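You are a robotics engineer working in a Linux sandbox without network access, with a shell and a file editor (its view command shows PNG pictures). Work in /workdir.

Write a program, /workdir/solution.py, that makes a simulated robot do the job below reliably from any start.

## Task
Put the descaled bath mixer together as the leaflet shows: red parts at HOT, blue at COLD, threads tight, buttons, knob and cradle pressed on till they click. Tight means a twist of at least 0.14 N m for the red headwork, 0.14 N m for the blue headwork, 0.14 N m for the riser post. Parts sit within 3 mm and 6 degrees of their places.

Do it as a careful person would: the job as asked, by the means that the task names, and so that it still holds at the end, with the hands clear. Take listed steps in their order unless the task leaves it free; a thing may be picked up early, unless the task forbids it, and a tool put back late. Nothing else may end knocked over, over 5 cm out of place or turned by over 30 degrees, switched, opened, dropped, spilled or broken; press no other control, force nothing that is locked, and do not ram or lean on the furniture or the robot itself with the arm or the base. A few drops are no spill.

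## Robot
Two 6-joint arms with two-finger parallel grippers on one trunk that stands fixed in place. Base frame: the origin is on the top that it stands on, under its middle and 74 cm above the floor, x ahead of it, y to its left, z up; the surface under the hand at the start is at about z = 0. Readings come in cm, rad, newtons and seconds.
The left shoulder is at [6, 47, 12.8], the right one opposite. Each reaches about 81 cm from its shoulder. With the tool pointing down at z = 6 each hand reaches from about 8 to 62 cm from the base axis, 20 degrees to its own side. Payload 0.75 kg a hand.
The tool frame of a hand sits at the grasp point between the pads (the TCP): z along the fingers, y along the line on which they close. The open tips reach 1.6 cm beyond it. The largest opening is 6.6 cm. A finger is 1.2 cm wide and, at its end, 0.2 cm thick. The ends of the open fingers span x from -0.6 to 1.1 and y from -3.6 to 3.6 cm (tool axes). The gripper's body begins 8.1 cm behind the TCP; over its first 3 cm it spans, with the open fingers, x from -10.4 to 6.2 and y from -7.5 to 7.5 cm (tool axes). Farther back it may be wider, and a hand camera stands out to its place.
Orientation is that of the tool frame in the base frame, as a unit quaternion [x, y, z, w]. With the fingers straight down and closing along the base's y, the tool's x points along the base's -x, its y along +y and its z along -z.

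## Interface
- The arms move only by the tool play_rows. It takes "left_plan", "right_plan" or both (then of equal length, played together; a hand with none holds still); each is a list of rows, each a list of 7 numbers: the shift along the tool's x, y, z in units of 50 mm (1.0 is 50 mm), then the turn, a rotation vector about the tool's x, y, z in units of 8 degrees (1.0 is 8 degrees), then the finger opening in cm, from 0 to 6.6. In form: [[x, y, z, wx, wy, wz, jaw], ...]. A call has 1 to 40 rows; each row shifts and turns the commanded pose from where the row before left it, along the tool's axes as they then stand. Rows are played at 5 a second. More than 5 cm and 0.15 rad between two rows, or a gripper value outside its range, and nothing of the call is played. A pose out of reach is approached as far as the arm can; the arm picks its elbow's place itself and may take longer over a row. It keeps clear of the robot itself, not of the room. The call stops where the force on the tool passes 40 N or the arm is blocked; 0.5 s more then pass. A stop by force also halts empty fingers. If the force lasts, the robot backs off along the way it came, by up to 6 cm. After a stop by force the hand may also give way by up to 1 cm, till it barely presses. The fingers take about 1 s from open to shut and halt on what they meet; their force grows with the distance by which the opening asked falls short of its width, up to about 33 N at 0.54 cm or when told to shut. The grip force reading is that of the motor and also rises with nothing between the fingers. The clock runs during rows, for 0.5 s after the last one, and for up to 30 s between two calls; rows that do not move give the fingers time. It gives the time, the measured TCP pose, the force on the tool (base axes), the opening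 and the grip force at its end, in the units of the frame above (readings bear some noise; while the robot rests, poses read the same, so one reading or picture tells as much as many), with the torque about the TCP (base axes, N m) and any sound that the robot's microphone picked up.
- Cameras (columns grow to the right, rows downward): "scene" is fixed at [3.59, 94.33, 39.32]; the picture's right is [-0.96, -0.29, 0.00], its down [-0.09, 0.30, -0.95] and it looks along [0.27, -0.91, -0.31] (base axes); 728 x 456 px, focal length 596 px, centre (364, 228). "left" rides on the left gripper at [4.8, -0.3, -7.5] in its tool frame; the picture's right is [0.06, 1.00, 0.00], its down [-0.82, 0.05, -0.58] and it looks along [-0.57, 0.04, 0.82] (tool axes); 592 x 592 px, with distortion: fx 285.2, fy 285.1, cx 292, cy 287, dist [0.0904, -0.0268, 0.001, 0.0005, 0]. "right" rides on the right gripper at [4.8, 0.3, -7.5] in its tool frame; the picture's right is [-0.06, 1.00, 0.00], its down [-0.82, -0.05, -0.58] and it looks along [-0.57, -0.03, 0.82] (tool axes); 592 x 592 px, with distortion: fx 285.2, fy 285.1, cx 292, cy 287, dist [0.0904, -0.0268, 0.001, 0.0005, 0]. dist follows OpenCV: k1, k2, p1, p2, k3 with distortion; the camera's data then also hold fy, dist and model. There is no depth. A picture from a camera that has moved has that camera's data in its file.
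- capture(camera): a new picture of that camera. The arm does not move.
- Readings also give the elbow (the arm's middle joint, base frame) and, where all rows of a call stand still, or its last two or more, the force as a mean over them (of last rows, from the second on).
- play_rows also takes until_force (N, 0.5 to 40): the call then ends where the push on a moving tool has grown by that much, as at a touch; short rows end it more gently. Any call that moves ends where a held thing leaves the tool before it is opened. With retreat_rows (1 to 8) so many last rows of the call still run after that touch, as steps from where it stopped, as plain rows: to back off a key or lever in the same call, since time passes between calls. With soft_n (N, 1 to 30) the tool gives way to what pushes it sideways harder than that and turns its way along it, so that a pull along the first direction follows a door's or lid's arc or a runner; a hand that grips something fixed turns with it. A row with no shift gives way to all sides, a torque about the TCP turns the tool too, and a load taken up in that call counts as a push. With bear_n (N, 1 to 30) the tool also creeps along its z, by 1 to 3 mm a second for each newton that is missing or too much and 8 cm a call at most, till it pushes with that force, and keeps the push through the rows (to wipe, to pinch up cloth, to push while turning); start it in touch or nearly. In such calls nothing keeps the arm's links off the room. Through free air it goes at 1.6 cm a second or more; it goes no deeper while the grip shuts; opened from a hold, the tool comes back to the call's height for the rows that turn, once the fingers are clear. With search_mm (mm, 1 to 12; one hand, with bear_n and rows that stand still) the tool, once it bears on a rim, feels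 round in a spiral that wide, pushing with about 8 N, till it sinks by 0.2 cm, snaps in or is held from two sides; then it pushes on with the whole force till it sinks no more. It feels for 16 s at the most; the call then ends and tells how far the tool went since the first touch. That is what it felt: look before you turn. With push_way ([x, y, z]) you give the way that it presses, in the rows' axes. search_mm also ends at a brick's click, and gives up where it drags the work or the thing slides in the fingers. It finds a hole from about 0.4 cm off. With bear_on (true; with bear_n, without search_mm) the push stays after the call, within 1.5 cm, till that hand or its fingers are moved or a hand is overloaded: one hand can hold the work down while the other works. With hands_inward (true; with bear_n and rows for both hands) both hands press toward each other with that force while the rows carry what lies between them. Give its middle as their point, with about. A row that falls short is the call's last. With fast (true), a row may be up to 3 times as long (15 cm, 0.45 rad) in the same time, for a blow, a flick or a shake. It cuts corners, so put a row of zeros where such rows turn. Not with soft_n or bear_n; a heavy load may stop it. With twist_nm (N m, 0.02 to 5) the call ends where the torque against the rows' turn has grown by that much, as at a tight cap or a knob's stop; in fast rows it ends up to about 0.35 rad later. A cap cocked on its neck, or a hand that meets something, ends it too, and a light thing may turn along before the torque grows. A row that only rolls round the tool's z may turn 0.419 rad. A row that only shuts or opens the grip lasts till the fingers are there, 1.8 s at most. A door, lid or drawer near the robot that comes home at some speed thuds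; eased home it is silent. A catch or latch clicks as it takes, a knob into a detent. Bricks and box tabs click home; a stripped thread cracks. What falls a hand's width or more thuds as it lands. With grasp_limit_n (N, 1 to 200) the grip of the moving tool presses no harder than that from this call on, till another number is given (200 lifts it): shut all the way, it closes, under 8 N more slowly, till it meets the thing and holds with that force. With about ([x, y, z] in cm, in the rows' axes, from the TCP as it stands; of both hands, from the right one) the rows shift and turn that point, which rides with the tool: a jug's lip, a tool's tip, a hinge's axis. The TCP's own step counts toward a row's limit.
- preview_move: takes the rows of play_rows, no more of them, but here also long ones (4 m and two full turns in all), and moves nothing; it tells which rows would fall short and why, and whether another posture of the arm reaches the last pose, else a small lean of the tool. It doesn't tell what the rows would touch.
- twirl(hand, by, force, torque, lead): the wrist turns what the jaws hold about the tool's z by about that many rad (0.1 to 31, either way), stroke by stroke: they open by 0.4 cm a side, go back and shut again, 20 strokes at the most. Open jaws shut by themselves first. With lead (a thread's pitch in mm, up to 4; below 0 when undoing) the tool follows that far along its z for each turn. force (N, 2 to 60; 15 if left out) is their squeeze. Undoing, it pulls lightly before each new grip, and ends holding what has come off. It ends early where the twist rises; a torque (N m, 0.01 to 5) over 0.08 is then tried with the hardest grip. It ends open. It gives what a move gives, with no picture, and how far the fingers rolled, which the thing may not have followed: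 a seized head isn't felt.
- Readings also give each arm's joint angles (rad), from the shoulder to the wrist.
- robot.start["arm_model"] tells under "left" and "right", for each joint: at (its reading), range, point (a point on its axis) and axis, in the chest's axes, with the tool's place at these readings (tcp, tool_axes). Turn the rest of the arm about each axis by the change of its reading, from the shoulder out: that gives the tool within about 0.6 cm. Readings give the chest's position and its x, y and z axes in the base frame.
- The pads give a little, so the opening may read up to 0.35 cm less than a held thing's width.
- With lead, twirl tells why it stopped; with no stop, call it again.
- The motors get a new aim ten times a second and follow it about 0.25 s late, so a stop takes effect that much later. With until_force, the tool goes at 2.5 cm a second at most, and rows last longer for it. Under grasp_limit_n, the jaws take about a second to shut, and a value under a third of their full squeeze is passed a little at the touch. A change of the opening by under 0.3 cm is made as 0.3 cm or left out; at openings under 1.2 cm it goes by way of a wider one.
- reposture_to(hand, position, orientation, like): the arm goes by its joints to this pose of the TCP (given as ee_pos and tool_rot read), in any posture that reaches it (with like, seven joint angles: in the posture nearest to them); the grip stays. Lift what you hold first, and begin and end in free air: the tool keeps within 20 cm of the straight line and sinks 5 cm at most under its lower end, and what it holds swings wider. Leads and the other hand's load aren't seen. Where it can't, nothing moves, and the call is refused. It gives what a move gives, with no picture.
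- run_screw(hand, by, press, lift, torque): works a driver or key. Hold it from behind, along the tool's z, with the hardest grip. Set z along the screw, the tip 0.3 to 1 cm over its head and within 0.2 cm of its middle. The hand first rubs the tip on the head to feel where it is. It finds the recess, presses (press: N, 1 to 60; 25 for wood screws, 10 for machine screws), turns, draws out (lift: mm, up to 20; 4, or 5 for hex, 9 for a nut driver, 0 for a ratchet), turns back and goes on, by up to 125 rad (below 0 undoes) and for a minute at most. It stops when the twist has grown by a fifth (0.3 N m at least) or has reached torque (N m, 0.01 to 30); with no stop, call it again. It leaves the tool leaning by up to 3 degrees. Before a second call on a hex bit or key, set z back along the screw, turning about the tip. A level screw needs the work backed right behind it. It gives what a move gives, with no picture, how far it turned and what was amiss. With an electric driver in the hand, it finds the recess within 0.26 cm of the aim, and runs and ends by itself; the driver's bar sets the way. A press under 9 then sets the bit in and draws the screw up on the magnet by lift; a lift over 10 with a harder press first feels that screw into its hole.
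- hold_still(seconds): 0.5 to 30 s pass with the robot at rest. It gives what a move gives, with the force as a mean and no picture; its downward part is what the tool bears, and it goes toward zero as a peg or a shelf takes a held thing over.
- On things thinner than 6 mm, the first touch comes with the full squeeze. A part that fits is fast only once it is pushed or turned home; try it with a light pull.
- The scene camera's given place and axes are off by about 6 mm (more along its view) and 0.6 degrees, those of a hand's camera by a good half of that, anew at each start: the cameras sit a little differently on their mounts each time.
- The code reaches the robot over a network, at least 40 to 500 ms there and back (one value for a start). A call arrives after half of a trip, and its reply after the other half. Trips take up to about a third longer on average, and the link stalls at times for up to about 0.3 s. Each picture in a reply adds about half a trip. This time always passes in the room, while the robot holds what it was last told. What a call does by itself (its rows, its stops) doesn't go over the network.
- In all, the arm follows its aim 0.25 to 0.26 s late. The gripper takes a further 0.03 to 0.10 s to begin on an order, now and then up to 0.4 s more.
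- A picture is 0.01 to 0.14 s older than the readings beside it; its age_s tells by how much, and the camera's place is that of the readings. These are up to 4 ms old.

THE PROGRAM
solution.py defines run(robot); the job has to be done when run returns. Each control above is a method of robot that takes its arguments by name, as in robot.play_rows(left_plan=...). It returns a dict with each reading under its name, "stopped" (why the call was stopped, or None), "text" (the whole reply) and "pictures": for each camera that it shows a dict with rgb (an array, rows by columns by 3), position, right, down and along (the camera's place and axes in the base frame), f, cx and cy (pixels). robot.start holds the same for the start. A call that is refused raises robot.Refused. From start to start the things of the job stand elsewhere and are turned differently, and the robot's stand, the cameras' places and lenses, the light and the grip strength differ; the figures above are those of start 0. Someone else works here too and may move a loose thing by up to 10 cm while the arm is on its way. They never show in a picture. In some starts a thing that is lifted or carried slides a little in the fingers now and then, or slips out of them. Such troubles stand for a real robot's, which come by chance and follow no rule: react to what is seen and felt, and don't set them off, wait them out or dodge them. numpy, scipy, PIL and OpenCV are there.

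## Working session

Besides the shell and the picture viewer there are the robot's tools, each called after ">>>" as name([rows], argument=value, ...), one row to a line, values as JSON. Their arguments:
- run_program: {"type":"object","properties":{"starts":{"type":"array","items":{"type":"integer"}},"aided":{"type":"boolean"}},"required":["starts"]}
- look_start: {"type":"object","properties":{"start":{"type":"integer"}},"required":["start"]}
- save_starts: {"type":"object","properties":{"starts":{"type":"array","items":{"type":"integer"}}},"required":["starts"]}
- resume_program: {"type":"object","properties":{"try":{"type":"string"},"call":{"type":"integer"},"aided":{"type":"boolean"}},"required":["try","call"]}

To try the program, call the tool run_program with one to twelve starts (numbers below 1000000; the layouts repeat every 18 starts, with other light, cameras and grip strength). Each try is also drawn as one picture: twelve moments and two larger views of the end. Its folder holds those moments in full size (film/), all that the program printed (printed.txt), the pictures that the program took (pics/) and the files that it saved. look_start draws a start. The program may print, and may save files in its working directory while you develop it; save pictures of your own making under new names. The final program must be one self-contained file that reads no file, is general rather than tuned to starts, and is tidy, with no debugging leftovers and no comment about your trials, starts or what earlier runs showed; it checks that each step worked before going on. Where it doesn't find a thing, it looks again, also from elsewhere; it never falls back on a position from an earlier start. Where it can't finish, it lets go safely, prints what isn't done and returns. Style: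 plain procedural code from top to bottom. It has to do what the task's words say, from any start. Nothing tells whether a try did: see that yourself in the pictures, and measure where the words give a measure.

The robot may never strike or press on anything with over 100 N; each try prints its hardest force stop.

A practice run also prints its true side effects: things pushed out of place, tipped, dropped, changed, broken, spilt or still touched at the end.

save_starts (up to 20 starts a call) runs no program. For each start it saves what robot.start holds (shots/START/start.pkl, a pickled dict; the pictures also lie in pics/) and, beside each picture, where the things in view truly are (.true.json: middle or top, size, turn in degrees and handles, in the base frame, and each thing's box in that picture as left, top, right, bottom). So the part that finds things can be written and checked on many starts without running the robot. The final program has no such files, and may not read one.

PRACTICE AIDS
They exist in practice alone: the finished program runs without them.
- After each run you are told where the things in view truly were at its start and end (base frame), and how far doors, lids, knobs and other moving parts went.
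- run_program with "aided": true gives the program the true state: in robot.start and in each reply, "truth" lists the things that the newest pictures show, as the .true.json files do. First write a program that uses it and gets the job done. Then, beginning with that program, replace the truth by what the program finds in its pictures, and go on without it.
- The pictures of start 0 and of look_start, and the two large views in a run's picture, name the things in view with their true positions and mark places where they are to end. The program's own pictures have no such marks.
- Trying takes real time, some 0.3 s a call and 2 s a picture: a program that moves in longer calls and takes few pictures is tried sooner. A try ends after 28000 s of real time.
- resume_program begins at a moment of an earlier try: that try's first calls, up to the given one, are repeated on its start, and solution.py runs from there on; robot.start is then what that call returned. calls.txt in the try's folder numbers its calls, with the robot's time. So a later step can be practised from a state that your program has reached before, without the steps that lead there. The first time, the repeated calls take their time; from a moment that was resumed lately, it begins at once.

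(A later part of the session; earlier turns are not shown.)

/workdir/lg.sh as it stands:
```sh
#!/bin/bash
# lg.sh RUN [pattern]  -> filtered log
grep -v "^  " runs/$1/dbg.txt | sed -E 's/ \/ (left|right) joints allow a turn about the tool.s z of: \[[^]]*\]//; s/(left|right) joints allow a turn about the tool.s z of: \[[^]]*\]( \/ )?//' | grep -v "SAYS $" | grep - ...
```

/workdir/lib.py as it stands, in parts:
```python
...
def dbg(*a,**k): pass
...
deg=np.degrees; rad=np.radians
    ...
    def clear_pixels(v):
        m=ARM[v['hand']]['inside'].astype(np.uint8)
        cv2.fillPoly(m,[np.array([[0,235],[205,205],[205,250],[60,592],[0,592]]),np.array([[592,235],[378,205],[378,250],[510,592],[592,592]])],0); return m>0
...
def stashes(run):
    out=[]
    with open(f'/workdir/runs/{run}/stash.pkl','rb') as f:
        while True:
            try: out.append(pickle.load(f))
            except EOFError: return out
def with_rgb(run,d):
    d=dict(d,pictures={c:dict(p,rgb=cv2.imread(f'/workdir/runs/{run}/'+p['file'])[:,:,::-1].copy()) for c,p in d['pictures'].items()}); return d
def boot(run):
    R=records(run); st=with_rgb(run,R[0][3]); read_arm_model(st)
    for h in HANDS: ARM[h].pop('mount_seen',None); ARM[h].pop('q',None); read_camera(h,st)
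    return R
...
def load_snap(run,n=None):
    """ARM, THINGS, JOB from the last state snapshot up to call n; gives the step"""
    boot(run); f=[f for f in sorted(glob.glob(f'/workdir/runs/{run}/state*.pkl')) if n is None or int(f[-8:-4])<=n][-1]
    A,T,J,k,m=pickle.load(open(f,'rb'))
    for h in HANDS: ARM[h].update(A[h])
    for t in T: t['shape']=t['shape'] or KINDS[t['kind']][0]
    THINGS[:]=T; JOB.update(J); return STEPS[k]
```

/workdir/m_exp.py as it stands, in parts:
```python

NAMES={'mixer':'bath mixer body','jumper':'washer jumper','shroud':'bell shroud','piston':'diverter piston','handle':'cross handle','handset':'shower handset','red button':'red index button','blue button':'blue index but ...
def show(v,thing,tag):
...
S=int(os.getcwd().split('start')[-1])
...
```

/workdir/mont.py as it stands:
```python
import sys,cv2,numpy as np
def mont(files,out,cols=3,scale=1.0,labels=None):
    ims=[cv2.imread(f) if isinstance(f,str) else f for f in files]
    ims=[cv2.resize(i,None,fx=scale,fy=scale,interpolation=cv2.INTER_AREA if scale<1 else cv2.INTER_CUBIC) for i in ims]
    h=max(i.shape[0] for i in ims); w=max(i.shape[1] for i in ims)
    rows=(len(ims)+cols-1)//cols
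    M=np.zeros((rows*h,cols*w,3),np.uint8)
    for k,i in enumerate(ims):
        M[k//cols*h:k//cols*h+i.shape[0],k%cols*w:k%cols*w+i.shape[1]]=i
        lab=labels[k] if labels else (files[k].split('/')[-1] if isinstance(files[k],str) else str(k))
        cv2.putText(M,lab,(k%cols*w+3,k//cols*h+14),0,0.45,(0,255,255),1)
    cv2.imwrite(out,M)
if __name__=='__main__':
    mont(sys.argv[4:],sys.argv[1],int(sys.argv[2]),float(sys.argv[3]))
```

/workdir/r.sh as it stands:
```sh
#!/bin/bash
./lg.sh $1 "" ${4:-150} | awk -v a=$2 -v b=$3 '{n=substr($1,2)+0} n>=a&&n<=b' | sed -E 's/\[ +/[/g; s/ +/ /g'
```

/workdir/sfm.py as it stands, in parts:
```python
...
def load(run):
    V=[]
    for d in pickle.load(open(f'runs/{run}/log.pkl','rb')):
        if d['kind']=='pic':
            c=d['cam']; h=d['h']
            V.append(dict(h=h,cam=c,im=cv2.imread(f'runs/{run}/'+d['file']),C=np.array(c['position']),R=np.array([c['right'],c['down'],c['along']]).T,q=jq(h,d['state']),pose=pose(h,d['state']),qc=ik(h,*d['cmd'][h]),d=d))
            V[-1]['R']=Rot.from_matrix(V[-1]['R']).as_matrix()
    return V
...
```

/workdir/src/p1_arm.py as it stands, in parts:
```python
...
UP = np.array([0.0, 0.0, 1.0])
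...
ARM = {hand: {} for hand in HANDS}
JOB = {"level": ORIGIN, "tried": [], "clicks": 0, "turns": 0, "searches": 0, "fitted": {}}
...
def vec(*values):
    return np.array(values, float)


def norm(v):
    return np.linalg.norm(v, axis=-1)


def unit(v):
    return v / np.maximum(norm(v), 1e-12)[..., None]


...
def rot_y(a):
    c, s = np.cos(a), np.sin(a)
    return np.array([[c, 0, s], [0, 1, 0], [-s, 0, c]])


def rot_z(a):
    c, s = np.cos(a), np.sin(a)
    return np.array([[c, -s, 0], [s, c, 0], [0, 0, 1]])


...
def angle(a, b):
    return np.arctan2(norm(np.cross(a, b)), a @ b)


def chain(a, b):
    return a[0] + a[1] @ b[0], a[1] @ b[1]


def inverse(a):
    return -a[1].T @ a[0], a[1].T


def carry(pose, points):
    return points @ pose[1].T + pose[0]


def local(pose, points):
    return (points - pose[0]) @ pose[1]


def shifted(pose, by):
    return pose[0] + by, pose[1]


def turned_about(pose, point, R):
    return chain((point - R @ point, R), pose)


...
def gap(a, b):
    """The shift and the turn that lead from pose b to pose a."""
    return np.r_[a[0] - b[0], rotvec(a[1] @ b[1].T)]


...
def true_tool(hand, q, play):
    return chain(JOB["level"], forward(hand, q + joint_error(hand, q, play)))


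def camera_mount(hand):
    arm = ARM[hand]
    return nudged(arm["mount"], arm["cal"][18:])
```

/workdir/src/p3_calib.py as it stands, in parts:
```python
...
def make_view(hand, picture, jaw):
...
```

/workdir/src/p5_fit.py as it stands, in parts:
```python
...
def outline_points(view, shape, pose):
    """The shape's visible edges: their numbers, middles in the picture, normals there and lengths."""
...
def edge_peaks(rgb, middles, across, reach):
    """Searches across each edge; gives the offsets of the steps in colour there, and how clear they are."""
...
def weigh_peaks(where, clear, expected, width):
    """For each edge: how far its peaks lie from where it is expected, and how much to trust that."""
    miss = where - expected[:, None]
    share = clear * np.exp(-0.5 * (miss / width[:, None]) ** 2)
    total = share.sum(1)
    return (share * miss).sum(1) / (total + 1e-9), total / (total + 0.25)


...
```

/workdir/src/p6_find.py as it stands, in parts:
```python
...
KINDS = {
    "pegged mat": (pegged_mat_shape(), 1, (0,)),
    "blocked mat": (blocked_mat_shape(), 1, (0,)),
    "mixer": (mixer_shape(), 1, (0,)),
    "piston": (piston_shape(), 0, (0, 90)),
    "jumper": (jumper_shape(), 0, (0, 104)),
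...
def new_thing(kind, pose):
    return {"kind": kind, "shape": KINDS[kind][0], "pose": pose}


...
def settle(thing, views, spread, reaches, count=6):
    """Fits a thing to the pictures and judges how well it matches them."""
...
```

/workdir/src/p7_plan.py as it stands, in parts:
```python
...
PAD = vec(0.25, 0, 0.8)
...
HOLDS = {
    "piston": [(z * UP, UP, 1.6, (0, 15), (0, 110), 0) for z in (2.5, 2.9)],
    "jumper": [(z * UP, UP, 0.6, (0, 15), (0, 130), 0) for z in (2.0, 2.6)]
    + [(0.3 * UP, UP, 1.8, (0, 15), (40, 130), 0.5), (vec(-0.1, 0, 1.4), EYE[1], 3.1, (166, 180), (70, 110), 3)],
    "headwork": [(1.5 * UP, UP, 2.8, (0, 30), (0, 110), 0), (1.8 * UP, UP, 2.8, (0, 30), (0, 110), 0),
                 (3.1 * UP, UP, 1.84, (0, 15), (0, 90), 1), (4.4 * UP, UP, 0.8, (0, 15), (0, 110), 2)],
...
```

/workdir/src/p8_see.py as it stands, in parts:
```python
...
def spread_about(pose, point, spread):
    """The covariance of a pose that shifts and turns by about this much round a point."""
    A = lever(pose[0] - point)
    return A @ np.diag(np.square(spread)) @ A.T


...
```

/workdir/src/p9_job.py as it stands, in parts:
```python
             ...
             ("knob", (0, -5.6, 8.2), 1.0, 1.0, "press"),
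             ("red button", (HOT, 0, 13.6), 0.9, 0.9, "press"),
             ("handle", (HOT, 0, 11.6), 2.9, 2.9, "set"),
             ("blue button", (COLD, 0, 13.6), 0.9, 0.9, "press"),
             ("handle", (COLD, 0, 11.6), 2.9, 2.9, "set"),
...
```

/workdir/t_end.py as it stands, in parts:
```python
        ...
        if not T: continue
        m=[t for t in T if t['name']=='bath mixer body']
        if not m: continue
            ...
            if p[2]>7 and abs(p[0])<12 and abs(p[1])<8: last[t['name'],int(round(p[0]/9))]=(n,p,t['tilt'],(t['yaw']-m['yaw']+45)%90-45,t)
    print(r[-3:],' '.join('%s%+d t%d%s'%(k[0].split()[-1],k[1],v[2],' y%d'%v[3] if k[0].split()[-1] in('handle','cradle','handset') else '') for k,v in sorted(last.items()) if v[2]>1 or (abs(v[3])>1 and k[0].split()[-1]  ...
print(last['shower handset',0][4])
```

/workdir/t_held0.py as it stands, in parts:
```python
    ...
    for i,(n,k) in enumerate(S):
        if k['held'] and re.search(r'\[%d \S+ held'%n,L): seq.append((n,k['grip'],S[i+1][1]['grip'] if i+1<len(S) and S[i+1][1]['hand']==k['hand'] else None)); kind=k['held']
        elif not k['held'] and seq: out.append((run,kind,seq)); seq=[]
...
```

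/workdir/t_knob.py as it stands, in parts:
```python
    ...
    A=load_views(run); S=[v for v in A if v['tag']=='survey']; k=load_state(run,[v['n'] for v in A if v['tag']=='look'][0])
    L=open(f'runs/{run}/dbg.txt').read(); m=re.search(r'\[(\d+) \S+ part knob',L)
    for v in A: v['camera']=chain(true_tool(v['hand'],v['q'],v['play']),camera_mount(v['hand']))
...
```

View /workdir/v/a.png

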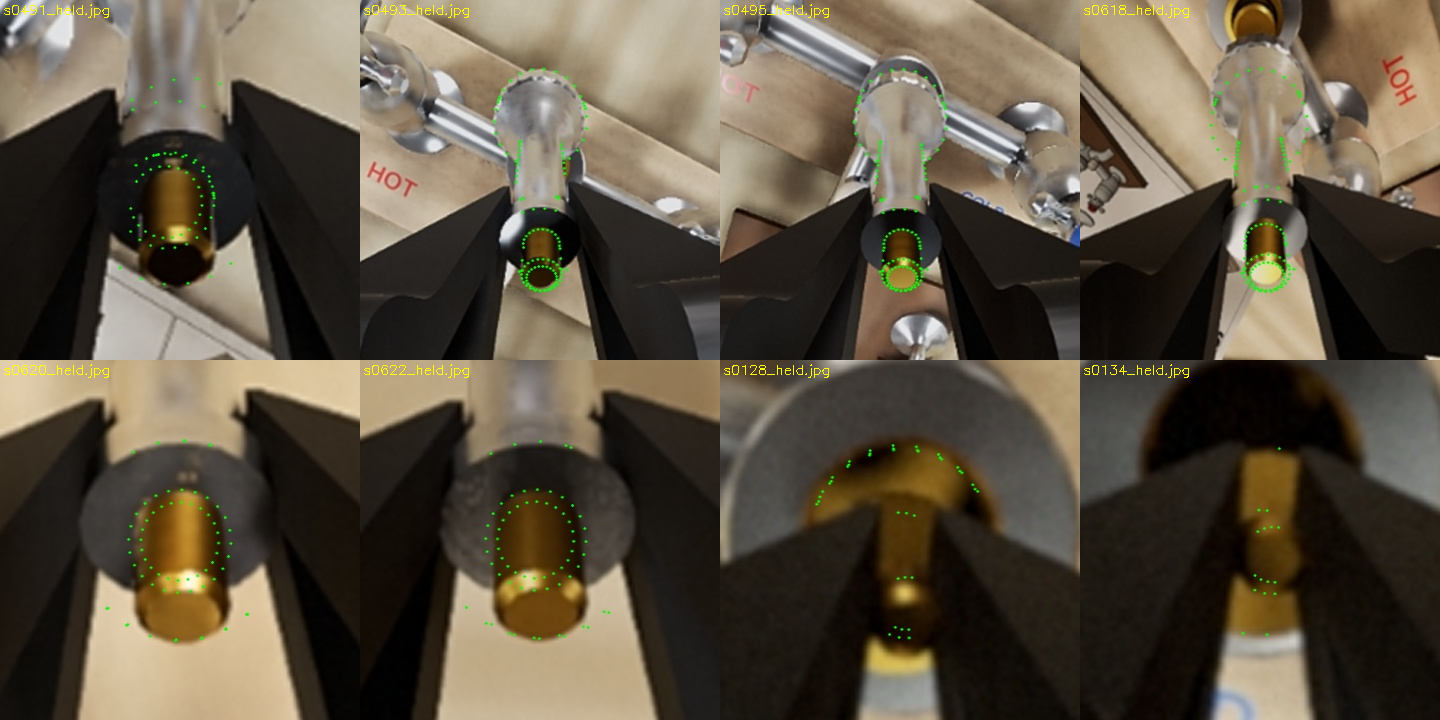

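```bash
cd /workdir && cat > t_held3.py <<'EOF'
"""all hypotheses for held looks in aided runs, with truth errors -> held3_K.pkl"""
from lib import *
import re
NAMES={'jumper':'washer jumper','shroud':'bell shroud','piston':'diverter piston','handle':'cross handle','handset':'shower handset','red button':'red index button','blue button':'blue index button','knob':'diverter knob','riser':'riser post','cradle':'handset cradle'}
def evid(view,shape,pose):
    e,m,a,l=outline_points(view,shape,pose)
    if len(e)<8: return np.zeros(6)
    where,clear=edge_peaks(view['rgb'],m,a,4)
    size=np.minimum(l,8)/8; d=m[:,None]-m
    same=np.exp(-0.5*((d*a[:,None]).sum(-1)/2.5)**2)*(abs((d[...,::-1]*vec(1,-1)*a[:,None]).sum(-1))<=np.maximum(l[:,None],l)/2)
    w=size/same.sum(1)
    t1=weigh_peaks(where,clear,0*l,0*l+0.7)[1]; t2=weigh_peaks(where,clear,0*l,0*l+1.2)[1]
    return vec(size.sum(),size@t1,size@t2,w.sum(),w@t1,w@t2)
part=int(sys.argv[1]); out=[]
for r in sorted(glob.glob('runs/01[346]_*'))[part::2]:
    run=r[5:]; L=open(r+'/dbg.txt').read(); R={x[0]:x for x in boot(run)}; S=[(n,k) for n,kind,k in stashes(run) if kind=='view']
    load_snap(run); first=None
    for i,(n,k) in enumerate(S[:-1]):
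        if not k['held']: first=None; continue
        if not re.search(r'\[%d \S+ held'%n,L): continue
        if first is None: first=k['grip']; j=0
        j+=1; kind=k['held']; h=k['hand']; ARM[h]['cal']=k['cal'][h]; ARM[h]['play']=k['play']; JOB['level']=k['level']
        T=R[n][3].get('truth') or []; m=[t for t in T if t['name']=='bath mixer body']; tl=true_tool(h,k['q'],k['play'])
        c=[t for t in T if t['name']==NAMES.get(kind,kind)]
        if not c or not m or j>6: continue
        t=min(c,key=lambda t:norm(vec(*t['centre'])-tl[0])); m=m[0]
        if norm(vec(*t['centre'])-tl[0])>7: continue
        Rm=rot_z(rad(m['yaw'])); M=(vec(*m['centre'])*vec(1,1,0)+Rm@vec(0,2.3,0),Rm); mine=[p for a,p in S[i+1][1]['things'] if a=='mixer'][0]
        loc=local(M,vec(*t['centre']))
        if norm(loc[:2])>15: continue
        centre=carry(mine,loc); sh=KINDS[kind][0]; q=sh['quads'].reshape(-1,3); mid=(q.min(0)+q.max(0))/2
        v=make_view(h,with_rgb(run,R[n][3])['pictures'][h],k['jaw']); inside=dict(v,clear=clear_pixels(v),camera=camera_mount(h))
        pose=inverse(first); a=min(0.2,0.3/norm(carry(pose,sh['centres'])-PAD).max()); H=[]
        firm,loose=(0.12,0.03,0.1,0.015,0.06,0.05),(0.25,0.03,0.25,0.03,0.15,0.08); shifts=vec((0,0,0),(.3,0,0),(-.3,0,0),(0,0,.35),(0,0,-.35)); down=unit(-tl[1][2]*vec(1,0,1))
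        hyp=[(0,0*UP,0,firm,(0.36,0.15,0.08))]+[(1,s,u*a,firm,(0.25,0.12,0.08)) for s in shifts for u in range(-2,3)]
        hyp+=[(2,2*s,u,loose,(0.6,0.3,0.15,0.08)) for s in shifts for u in (0,-.35,.35)]+[(3,d*down,0,loose,(0.4,0.2,0.08)) for d in (1.1,1.6,2.1,2.6)]
        for g,s,u,sp,re_ in hyp:
            st=shifted(turned_about(pose,PAD,rot_y(u)),s); x=settle(new_thing(kind,st),[inside],spread_about(st,PAD,sp),re_); p=x['pose']; W=chain(tl,p)
            tilt=deg(angle(W[1][:,2],UP)); tt=t['tilt'] if kind!='piston' else min(t['tilt'],180-t['tilt'])
            H.append(np.r_[g,x['edges'],x['detail'][1],evid(inside,sh,p),norm(carry(p,local(pose,PAD))-PAD),gap(p,pose)[4],carry(W,mid)-centre,tilt-tt])
        out.append((run,n,j,kind,np.array(H)))
pickle.dump(out,open(f'held3_{part}.pkl','wb'))
EOF
(python3 t_held3.py 0 > a.txt 2>&1 & python3 t_held3.py 1; wait; cat a.txt; ls -la held3*)
```

```text
-rw-r--r-- 1 agent agent 2532988 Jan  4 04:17 held3_0.pkl
-rw-r--r-- 1 agent agent 2740416 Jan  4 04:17 held3_1.pkl
```

```bash
cd /workdir && ./r.sh 016_start131 143 175 130 | sed -E 's/mixer \[[0-9]+\.[0-9],.*//'; ./r.sh 016_start131 385 420 130 | sed -E 's/mixer \[[0-9]+\.[0-9],.*//' | grep -v "bring"
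```

```text
[144 336s] part red headwork [0.35 0.07 0.35 0.62 1.37 0.14] [0.68 1. 1. ]
[144 336s] TRUE take red headwork [-36.54 2.33 -1.3 ] tilt 90 yaw 73 
[146 339s] at part [-0.28 -0.04 0.45] [0.6 0.1 1.5]
[147 340s] opening 2.92
[150 348s] held [-0.13 -0.23 -0.35 1.06 -1.23 0.02] [0.62 1. 1. ] 0
[150 348s] mixer [0.3 -3.34 3. -0.06 -0.17 -0.31] 0.532
[151 350s] bring 2.55 [-0.13 -0.23 2.08] [0.4 -0.1 0.3]
[152 350s] held [-0.01 -0.08 -0.12 0.29 -0.15 0.09] [0.63 1. 1. ] 0
[152 350s] mixer [0.05 0.41 -0.26 0.01 0.08 0.09] 0.539
[153 352s] bring 1.98 [-0.81 -0.49 -0.63] [0.3 -0.2 0.3]
[154 352s] bring 1.98 [-1.62 -0.03 -1.41] [-3.9 1.2 -0.2]
[155 354s] bring 1.18 [0.84 -0.09 0.97] [1.2 -0.8 1.1]
[156 355s] bring 0.44 [1.95 -0.27 1.16] [-0.6 -0.5 0.9]
[157 357s] bring -0.30 [1.92 -0.72 5.83] [-1.6 5. 6. ]
[158 357s] TRUE blocked at 0.28 red headwork [-8.84 0.04 8.5 ] tilt 1 yaw 166 
[159 358s] stopped stopped in row 2 (left hand): the force on the tool passed its limit at 40 N (the readings are from after the s
[159 358s] SETBACK stopped in row 2 (left hand): the force on the tool passed its limit at 40 N (the readings are from after the s
[160 360s] REPLAN 0.94 True
[162 369s] held [0.04 -0.41 -0.06 -4.62 -2.3 -3.65] [0.55 1. 1. ] 0
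[162 369s] mixer [3.08 2.26 -0.75 0.59 -0.27 0.71] 0.555
[163 371s] bring 2.55 [-0.92 -1.04 0.33] [1.4 -5.2 -2.2]
[164 371s] held [-0.12 0.58 0.3 -3.55 -0.46 -0.46] [0.61 1. 1. ] 0
[164 371s] mixer [-0.33 0.25 0.41 -0.07 -0.18 -0.53] 0.472
[165 372s] bring 1.98 [0.52 -0.36 -0.11] [1. -4.5 -1.6]
[166 374s] bring 1.18 [0.39 1.94 -0.59] [-0.4 -0.2 1.1]
[167 375s] bring 0.44 [0.73 1.72 0.5 ] [0.2 -0.3 0.7]
[168 377s] bring -0.30 [0.19 1.38 2.39] [-3.1 1.4 4.4]
[172 381s] TRUE seated red headwork [-8.99 0.08 8.3 ] tilt 0 yaw -75 
[172 381s] mixer [0.41 0.9 -0.21 -0.23 -0.29 -0.02] 0.605
[172 381s] part red headwork [0.2 0.03 0.41 -0.36 -0.28 0.5 ] [0.65 1. 1. ]
[172 381s] seat? [-0. 0.02 0.04] [0.46 0. ]
[172 381s] SCREW left 0.538 [-2.62 2.88]
[174 387s] TRUE seated red headwork [-8.99 0.08 8.3 ] tilt 0 yaw -75 
[174 387s] mixer [-2.53 0.82 -1.38 0.2 0.88 -0.01] 0.577
[174 387s] part red headwork [-0.11 0.16 0.12 -0.07 0.24 0.71] [0.68 1. 1. ]
[385 800s] held [0.33 -0.67 -0.71 2.15 3. 0.44] [0.55 1. 1. ] 0
[385 800s] mixer [1.33 -1.07 -2.24 -0.55 -0.64 -0.23] 0.571
[387 802s] held [0.18 -0.09 -0.24 0.12 0.06 1.1 ] [0.55 1. 1. ] 0
[387 802s] mixer [0.09 0.42 -0.18 0.11 -0.07 -0.01] 0.562
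[398 816s] TRUE seated handle [-8.98 -0.02 11.6 ] tilt 0 yaw -178 
[398 816s] mixer [-0.11 -0.5 0.31 -0.01 0.18 -0.06] 0.562
[398 816s] part handle [-0.25 0.2 -0.35 0.25 1.79 -0.79] [0.55 1. 1. ]
[398 816s] seat? [-0.02 -0.03 -0.04] [1.81 -0.72]
[398 816s] DONE 8 None
[398 816s] PLAN handle inf
[398 816s] SETBACK there is no way to take the handle
[406 834s] AGAIN handle 4 [-0. -0.02 0.32] [0.53 1. 4. ]
[406 834s] FOUND handle [13.88 0.3 1.12] 2.52 0.533
[406 834s] PLAN handle 0.466 handle direct right (0, 0, 0) [13.83 0.29 1. ]
[409 851s] part handle [1.24 -0.8 0.04 0.84 -0.8 1.65] [0.66 1. 1. ]
[409 851s] TRUE take handle [2.35 -21.58 0. ] tilt 0 yaw 49 
[411 854s] at part [-0.76 -1.02 -0.18] [0.1 1.2 0.7]
[412 855s] opening 2.26
[415 860s] held [0.87 0.26 -1.09 -1.13 1.08 -1.24] [0.65 1. 1. ] 0
[415 860s] mixer [-0.47 0.13 0.11 -0. 0.2 0.15] 0.666
[417 862s] held [0.25 -0.14 -0.57 0.44 0.01 -0.07] [0.66 1. 1. ] 0
[417 862s] mixer [0.23 -0.39 0.04 0.01 0.04 -0. ] 0.654
```

```bash
cd /workdir && cat > t_held4.py <<'EOF'
from lib import *
import collections
D=sum([pickle.load(open(f'held3_{k}.pkl','rb')) for k in (0,1)],[])
G,E,C,L,T1,T2,W,W1,W2,SH,TU,DX,DY,DZ,DT=range(15)
def err(H,kind):
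    size=norm(KINDS[kind][0]['centres']).max()
    return np.sqrt(H[:,DX]**2+H[:,DY]**2+(0.6*H[:,DZ])**2+(rad(H[:,DT])*np.clip(size/2,1.5,3))**2)
def ev(name,score,verbose=False):
    bad=collections.Counter(); tot=0; gross=0
    for run,n,j,kind,H in D:
        e=err(H,kind); k=score(H).argmax(); good=np.sort(e)[1]
        x=e[k]-min(e[0],good+0.05); tot+=min(e[k],1)
        if x>0.15:
            bad[kind.split()[-1]+('0' if k==0 else '')]+=1; gross+=x>0.35
            if verbose: b=e.argmin(); print(run,n,j,kind,'chosen',k,H[k,[E,C,W,W1,W2,SH,TU]],'%.2f'%e[k],'| best',b,H[b,[E,C,W,W1,W2,SH,TU]],'%.2f'%e[b],'| nom',H[0,[E,W,W1,W2]],'%.2f'%e[0])
    print('%-26s mean %.3f bad %d gross %d'%(name,tot/len(D),sum(bad.values()),gross),dict(bad))
if __name__=='__main__':
    print(len(D),collections.Counter(d[3].split()[-1] for d in D))
    ev('single',lambda H:-H[:,G])
    def now(H):
        s=H[:,E]*H[:,C]-vec(0,.06,.08,9)[np.int32(H[:,G])]; a=np.where(H[:,G]<2,s,-9).argmax()
        return s if H[a,E]*H[a,C]<0.52 else np.where(H[:,G]<2,s,-9)
    ev('now',now)
    for w,t in ((L,T1),(W,W1),(W,W2)):
      for base in (0.2,0.35,0.5):
        for pen,lam in ((0.03,0.02),(0.05,0.02),(0.03,0.05)):
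            def sc(H):
                ref=np.median(H[:,w])
                return (H[:,t]*H[:,C]-base*H[:,w])/ref-pen*(H[:,G]>0)-lam*np.minimum(H[:,SH]/0.5+abs(H[:,TU])/0.3,2.5)
            ev('%d base %.2f pen %.2f %.2f'%(t,base,pen,lam),sc)
EOF
python3 t_held4.py | cut -c1-230
```

```text
966 Counter({'button': 153, 'handle': 128, 'headwork': 123, 'jumper': 118, 'shroud': 105, 'cradle': 96, 'riser': 74, 'piston': 60, 'handset': 60, 'knob': 49})
single                     mean 0.140 bad 36 gross 13 {'jumper0': 7, 'headwork0': 6, 'cradle0': 5, 'riser0': 14, 'piston0': 1, 'handle0': 1, 'handset0': 2}
now                        mean 0.141 bad 41 gross 14 {'button': 9, 'cradle': 1, 'jumper': 11, 'riser': 7, 'piston0': 1, 'headwork': 1, 'jumper0': 6, 'handset0': 2, 'riser0': 3}
4 base 0.20 pen 0.03 0.02  mean 0.167 bad 87 gross 36 {'jumper': 55, 'button': 16, 'piston': 3, 'riser': 5, 'handset': 1, 'jumper0': 3, 'handset0': 2, 'knob': 1, 'riser0': 1}
4 base 0.20 pen 0.05 0.02  mean 0.159 bad 74 gross 31 {'button': 13, 'jumper': 46, 'piston': 1, 'riser': 5, 'piston0': 1, 'jumper0': 5, 'handset0': 2, 'riser0': 1}
4 base 0.20 pen 0.03 0.05  mean 0.154 bad 64 gross 23 {'jumper': 39, 'piston': 2, 'button': 9, 'riser': 5, 'handset': 1, 'jumper0': 5, 'handset0': 2, 'riser0': 1}
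4 base 0.35 pen 0.03 0.02  mean 0.155 bad 70 gross 20 {'button': 10, 'jumper': 45, 'piston': 3, 'riser': 5, 'jumper0': 4, 'handset0': 2, 'riser0': 1}
4 base 0.35 pen 0.05 0.02  mean 0.151 bad 61 gross 18 {'button': 9, 'jumper': 37, 'piston': 1, 'riser': 5, 'piston0': 1, 'jumper0': 5, 'handset0': 2, 'riser0': 1}
4 base 0.35 pen 0.03 0.05  mean 0.145 bad 45 gross 13 {'jumper': 26, 'piston': 1, 'button': 5, 'riser': 5, 'jumper0': 5, 'handset0': 2, 'riser0': 1}
4 base 0.50 pen 0.03 0.02  mean 0.148 bad 57 gross 15 {'button': 10, 'jumper': 32, 'piston': 2, 'riser': 4, 'jumper0': 4, 'handset0': 2, 'knob': 2, 'riser0': 1}
4 base 0.50 pen 0.05 0.02  mean 0.143 bad 44 gross 13 {'button': 8, 'jumper': 22, 'riser': 4, 'piston0': 1, 'jumper0': 5, 'handset0': 2, 'knob': 1, 'riser0': 1}
4 base 0.50 pen 0.03 0.05  mean 0.139 bad 37 gross 8 {'button': 7, 'jumper': 18, 'piston': 1, 'riser': 4, 'jumper0': 4, 'handset0': 2, 'riser0': 1}
7 base 0.20 pen 0.03 0.02  mean 0.156 bad 66 gross 27 {'jumper': 40, 'button': 11, 'riser': 5, 'piston': 3, 'handset': 1, 'jumper0': 2, 'handset0': 2, 'knob': 1, 'riser0': 1}
7 base 0.20 pen 0.05 0.02  mean 0.153 bad 58 gross 26 {'button': 10, 'jumper': 34, 'riser': 5, 'handset': 1, 'piston0': 1, 'jumper0': 3, 'handset0': 2, 'knob': 1, 'riser0': 1}
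7 base 0.20 pen 0.03 0.05  mean 0.149 bad 49 gross 21 {'jumper': 30, 'riser': 5, 'piston': 1, 'button': 5, 'handset': 2, 'jumper0': 3, 'handset0': 2, 'riser0': 1}
7 base 0.35 pen 0.03 0.02  mean 0.148 bad 55 gross 18 {'button': 11, 'jumper': 28, 'riser': 4, 'piston': 4, 'handset': 1, 'jumper0': 4, 'handset0': 2, 'riser0': 1}
7 base 0.35 pen 0.05 0.02  mean 0.144 bad 43 gross 17 {'button': 10, 'jumper': 19, 'riser': 4, 'handset': 1, 'piston0': 1, 'jumper0': 4, 'handset0': 2, 'piston': 1, 'riser0': 1}
7 base 0.35 pen 0.03 0.05  mean 0.142 bad 36 gross 13 {'button': 6, 'jumper': 18, 'riser': 4, 'handset': 1, 'jumper0': 4, 'handset0': 2, 'riser0': 1}
7 base 0.50 pen 0.03 0.02  mean 0.141 bad 42 gross 9 {'button': 11, 'jumper': 18, 'riser': 4, 'piston': 3, 'handset': 1, 'jumper0': 3, 'handset0': 1, 'riser0': 1}
7 base 0.50 pen 0.05 0.02  mean 0.138 bad 35 gross 8 {'button': 9, 'jumper': 12, 'riser': 4, 'handset': 1, 'piston0': 1, 'jumper0': 4, 'handset0': 2, 'piston': 1, 'riser0': 1}
7 base 0.50 pen 0.03 0.05  mean 0.135 bad 29 gross 5 {'button': 8, 'jumper': 10, 'riser': 4, 'handset': 1, 'jumper0': 4, 'handset0': 1, 'riser0': 1}
8 base 0.20 pen 0.03 0.02  mean 0.171 bad 84 gross 45 {'jumper': 56, 'piston': 3, 'riser': 5, 'handset': 3, 'piston0': 1, 'button': 4, 'jumper0': 3, 'handset0': 2, 'riser0': 3, 'knob': 4}
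8 base 0.20 pen 0.05 0.02  mean 0.165 bad 72 gross 41 {'jumper': 54, 'riser': 5, 'handset': 1, 'piston0': 1, 'jumper0': 3, 'handset0': 2, 'riser0': 3, 'knob': 3}
8 base 0.20 pen 0.03 0.05  mean 0.158 bad 62 gross 31 {'jumper': 43, 'jumper0': 4, 'riser': 7, 'handset': 1, 'piston0': 1, 'handset0': 2, 'riser0': 3, 'knob': 1}
8 base 0.35 pen 0.03 0.02  mean 0.153 bad 53 gross 27 {'jumper': 33, 'riser': 5, 'handset': 2, 'piston0': 1, 'button': 2, 'jumper0': 4, 'riser0': 3, 'handset0': 1, 'knob': 2}
8 base 0.35 pen 0.05 0.02  mean 0.149 bad 43 gross 23 {'jumper': 23, 'jumper0': 6, 'riser': 5, 'piston0': 1, 'handset0': 2, 'riser0': 4, 'knob': 2}
8 base 0.35 pen 0.03 0.05  mean 0.145 bad 40 gross 18 {'jumper': 22, 'jumper0': 6, 'riser': 5, 'handset': 1, 'piston0': 1, 'riser0': 3, 'handset0': 1, 'knob': 1}
8 base 0.50 pen 0.03 0.02  mean 0.143 bad 37 gross 17 {'jumper': 18, 'riser': 4, 'handset': 2, 'piston0': 1, 'button': 1, 'jumper0': 5, 'riser0': 3, 'handset0': 1, 'knob': 2}
8 base 0.50 pen 0.05 0.02  mean 0.140 bad 30 gross 14 {'jumper': 11, 'jumper0': 7, 'riser': 4, 'handset': 1, 'piston0': 1, 'handset0': 2, 'riser0': 3, 'knob': 1}
8 base 0.50 pen 0.03 0.05  mean 0.137 bad 27 gross 11 {'jumper': 10, 'jumper0': 7, 'riser': 4, 'handset': 1, 'piston0': 1, 'riser0': 3, 'handset0': 1}
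```

```bash
cd /workdir && cat > t_held5.py <<'EOF'
from t_held4 import *
def mk(mix,fl,pen,lam,few):
    def sc(H):
        t=mix*H[:,W2]+(1-mix)*H[:,W1]; ref=max(H[0,W],1); w=H[:,W]
        s=(t+fl*np.maximum(ref-w,0))/np.maximum(w,ref)*H[:,C]
        return s-(pen*(H[:,G]>0)+lam*np.minimum(H[:,SH]/0.5+abs(H[:,TU])/0.3,2))*(1+few/ref)
    return sc
if len(sys.argv)>1: ev('x',mk(*map(float,sys.argv[1:])),True)
else:
  print({k:round(np.median([d[4][0,W] for d in D if d[3].endswith(k)])) for k in HOLDS})
  for a in product((0,0.5,1),(0,0.3),(0.02,0.04),(0.02,0.035),(5,12)): ev(str(a),mk(*a))
EOF
python3 t_held5.py | cut -c1-200 | sort -k9,9n | head -24
```

```text
{'piston': 36, 'jumper': 9, 'headwork': 71, 'shroud': 51, 'handle': 70, 'knob': 25, 'button': 28, 'riser': 54, 'cradle': 112, 'handset': 79}
(0.5, 0, 0.02, 0.035, 12)  mean 0.131 bad 17 gross 3 {'jumper0': 6, 'riser': 4, 'button': 1, 'handset': 1, 'piston0': 1, 'jumper': 1, 'handset0': 2, 'riser0': 1}
(1, 0, 0.04, 0.035, 12)    mean 0.131 bad 17 gross 2 {'jumper0': 7, 'riser': 3, 'piston0': 1, 'handset0': 2, 'riser0': 4}
(1, 0.3, 0.04, 0.035, 12)  mean 0.131 bad 17 gross 3 {'jumper0': 7, 'riser': 3, 'piston0': 1, 'handset0': 2, 'riser0': 4}
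(0.5, 0, 0.04, 0.035, 12)  mean 0.131 bad 18 gross 4 {'jumper0': 7, 'riser': 4, 'piston0': 1, 'jumper': 1, 'handset0': 2, 'riser0': 3}
(0.5, 0.3, 0.02, 0.035, 12) mean 0.131 bad 18 gross 3 {'button': 3, 'jumper0': 6, 'riser': 4, 'handset': 1, 'piston0': 1, 'jumper': 1, 'handset0': 1, 'riser0': 1}
(0.5, 0.3, 0.04, 0.035, 12) mean 0.131 bad 18 gross 4 {'jumper0': 7, 'riser': 4, 'piston0': 1, 'jumper': 1, 'handset0': 2, 'riser0': 3}
(1, 0, 0.04, 0.02, 12)     mean 0.133 bad 18 gross 4 {'jumper0': 7, 'riser': 3, 'piston0': 1, 'handset0': 2, 'riser0': 4, 'knob': 1}
(1, 0.3, 0.02, 0.035, 12)  mean 0.132 bad 18 gross 5 {'jumper0': 7, 'riser': 3, 'handset': 1, 'piston0': 1, 'jumper': 1, 'riser0': 3, 'handset0': 1, 'knob': 1}
(1, 0.3, 0.04, 0.02, 12)   mean 0.132 bad 18 gross 4 {'jumper0': 7, 'riser': 3, 'piston0': 1, 'handset0': 2, 'riser0': 4, 'knob': 1}
(0.5, 0.3, 0.04, 0.02, 12) mean 0.131 bad 19 gross 4 {'jumper0': 7, 'riser': 4, 'handset': 1, 'piston0': 1, 'jumper': 1, 'button': 1, 'handset0': 2, 'riser0': 2}
(1, 0, 0.02, 0.035, 12)    mean 0.132 bad 19 gross 4 {'jumper0': 7, 'riser': 3, 'handset': 1, 'piston0': 1, 'jumper': 1, 'handset0': 2, 'riser0': 3, 'knob': 1}
(1, 0, 0.02, 0.035, 5)     mean 0.132 bad 19 gross 5 {'jumper0': 7, 'riser': 3, 'handset': 1, 'piston0': 1, 'jumper': 1, 'handset0': 2, 'riser0': 3, 'knob': 1}
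(1, 0, 0.04, 0.035, 5)     mean 0.132 bad 19 gross 4 {'jumper0': 7, 'riser': 3, 'piston0': 1, 'jumper': 1, 'handset0': 2, 'riser0': 4, 'knob': 1}
(1, 0.3, 0.02, 0.035, 5)   mean 0.133 bad 19 gross 6 {'jumper0': 7, 'riser': 3, 'handset': 2, 'piston0': 1, 'jumper': 1, 'riser0': 3, 'handset0': 1, 'knob': 1}
(1, 0.3, 0.04, 0.035, 5)   mean 0.132 bad 19 gross 4 {'jumper0': 7, 'riser': 3, 'piston0': 1, 'jumper': 1, 'handset0': 2, 'riser0': 4, 'knob': 1}
(0, 0, 0.04, 0.035, 12)    mean 0.132 bad 20 gross 4 {'jumper0': 6, 'riser': 4, 'button': 4, 'handset': 1, 'piston0': 1, 'jumper': 1, 'handset0': 2, 'riser0': 1}
(0.5, 0, 0.04, 0.02, 12)   mean 0.132 bad 20 gross 5 {'jumper0': 7, 'riser': 4, 'handset': 1, 'piston0': 1, 'jumper': 1, 'button': 1, 'handset0': 2, 'riser0': 3}
(0.5, 0, 0.04, 0.02, 5)    mean 0.132 bad 20 gross 4 {'jumper0': 7, 'riser': 4, 'handset': 1, 'piston0': 1, 'jumper': 1, 'button': 2, 'handset0': 2, 'riser0': 2}
(0.5, 0, 0.04, 0.035, 5)   mean 0.132 bad 20 gross 5 {'jumper0': 7, 'riser': 4, 'handset': 1, 'piston0': 1, 'jumper': 1, 'button': 1, 'handset0': 2, 'riser0': 3}
(0.5, 0.3, 0.04, 0.035, 5) mean 0.132 bad 20 gross 5 {'jumper0': 7, 'riser': 4, 'handset': 1, 'piston0': 1, 'jumper': 1, 'button': 1, 'handset0': 2, 'riser0': 3}
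(1, 0, 0.02, 0.02, 12)     mean 0.134 bad 20 gross 6 {'jumper0': 7, 'riser': 3, 'handset': 1, 'piston0': 1, 'jumper': 1, 'handset0': 2, 'riser0': 3, 'knob': 2}
(1, 0, 0.04, 0.02, 5)      mean 0.134 bad 20 gross 5 {'jumper0': 7, 'riser': 3, 'piston0': 1, 'jumper': 1, 'handset0': 2, 'riser0': 4, 'knob': 2}
(1, 0.3, 0.02, 0.02, 12)   mean 0.134 bad 20 gross 7 {'jumper0': 7, 'riser': 3, 'handset': 2, 'piston0': 1, 'jumper': 1, 'riser0': 3, 'handset0': 1, 'knob': 2}
```

```bash
cd /workdir; ls; wc -l src/*.py; cat build.py; cat ed.py
```

```text
__pycache__
a.txt
b.txt
base0.py
bench.py
boot.py
build.py
col.pkl
crops.py
crops2.py
dev0.py
devhook.py
e1.py
e2.py
e3.py
ed.py
errm.py
find0.txt
find1.txt
find4.txt
find5.txt
fing.pkl
fr.py
gt.py
held.pkl
held3_0.pkl
held3_1.pkl
held_0.pkl
held_1.pkl
inst_button.pkl
inst_cradle.pkl
inst_handle.pkl
inst_handset.pkl
inst_headwork.pkl
inst_jumper.pkl
inst_knob.pkl
inst_mixer.pkl
inst_piston.pkl
inst_riser.pkl
inst_shroud.pkl
kin.py
kin0.py
lg.sh
lib.py
m_dev.py
m_exp.py
m_fric.py
m_map.py
m_survey.py
mats.pkl
mont.py
old
pics
r.sh
refine.py
runs
sfm.py
shots
solution.py
src
st.sh
start0
t_ag.py
t_b.py
t_b2.py
t_b3.py
t_bias.py
t_c.py
t_cal.py
t_cloud.py
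t_col.py
t_col2.py
t_e.py
t_end.py
t_find.py
t_fing.py
t_fing2.py
t_fing3.py
t_fol.py
t_force.py
t_fr.py
t_grip.py
t_grp.py
t_h.py
t_held0.py
t_held1.py
t_held2.py
t_held3.py
t_held4.py
t_held5.py
t_hs.py
t_knob.py
t_knob2.py
t_leaf.py
t_lr.py
t_map.py
t_mat.py
t_peg.py
t_plan.py
t_plan2.py
t_reach.py
t_rect.py
t_t.py
t_tw.py
t_v.py
t_x.py
tab.py
v
   202 src/p1_arm.py
   175 src/p2_motion.py
   217 src/p3_calib.py
   167 src/p4_shapes.py
   176 src/p5_fit.py
   342 src/p6_find.py
   330 src/p7_plan.py
   203 src/p8_see.py
   499 src/p9_job.py
  2311 total
"""build.py [main.py]  -> dev solution.py ; build.py final -> clean solution.py"""
import sys,glob,re,os
src=''.join(open(f).read() for f in sorted(glob.glob('/workdir/src/p*.py')))
if sys.argv[1:]==['final']:
    out=''.join(l for l in src.splitlines(True) if not l.rstrip().endswith('#DEV'))
else:
    main=open(sys.argv[1]).read().replace('__RESUME__',repr(os.path.abspath(sys.argv[2]) if len(sys.argv)>2 else None))
    out=("import os,sys\nos.environ['OMP_NUM_THREADS']=os.environ['OPENBLAS_NUM_THREADS']='1'\nsys.path.insert(0,'/workdir')\nfrom devhook import *\n"+src+'\ncv2.setNumThreads(1)\n'+main+
         "\n_run=run\ndef run(robot):\n    try: _run(Wrap(robot))\n    finally: dbg('END wall',round(time.time()-T0),'cpu',round(time.process_time()))\n")
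compile(out,'solution.py','exec'); open('/workdir/solution.py','w').write(out); print('built',len(out.splitlines()),'lines')
def sub(f,*pairs):
    import glob
    p=glob.glob('/workdir/src/%s*.py'%f)[0]; s=open(p).read()
    for a,b in zip(pairs[::2],pairs[1::2]):
        assert s.count(a)==1,(s.count(a),a); s=s.replace(a,b)
    open(p,'w').write(s)
def fun(f,name,new):
    """replace a whole top-level function"""
    import glob,re
    p=glob.glob('/workdir/src/%s*.py'%f)[0]; s=open(p).read()
    a=s.index('def %s('%name); m=re.search(r'\n\n\n',s[a:]); b=a+m.start()+1 if m else len(s)
    s=s[:a]+new.lstrip('\n')+s[b:] if new else s[:a]+s[b+2:]
    open(p,'w').write(s)
```

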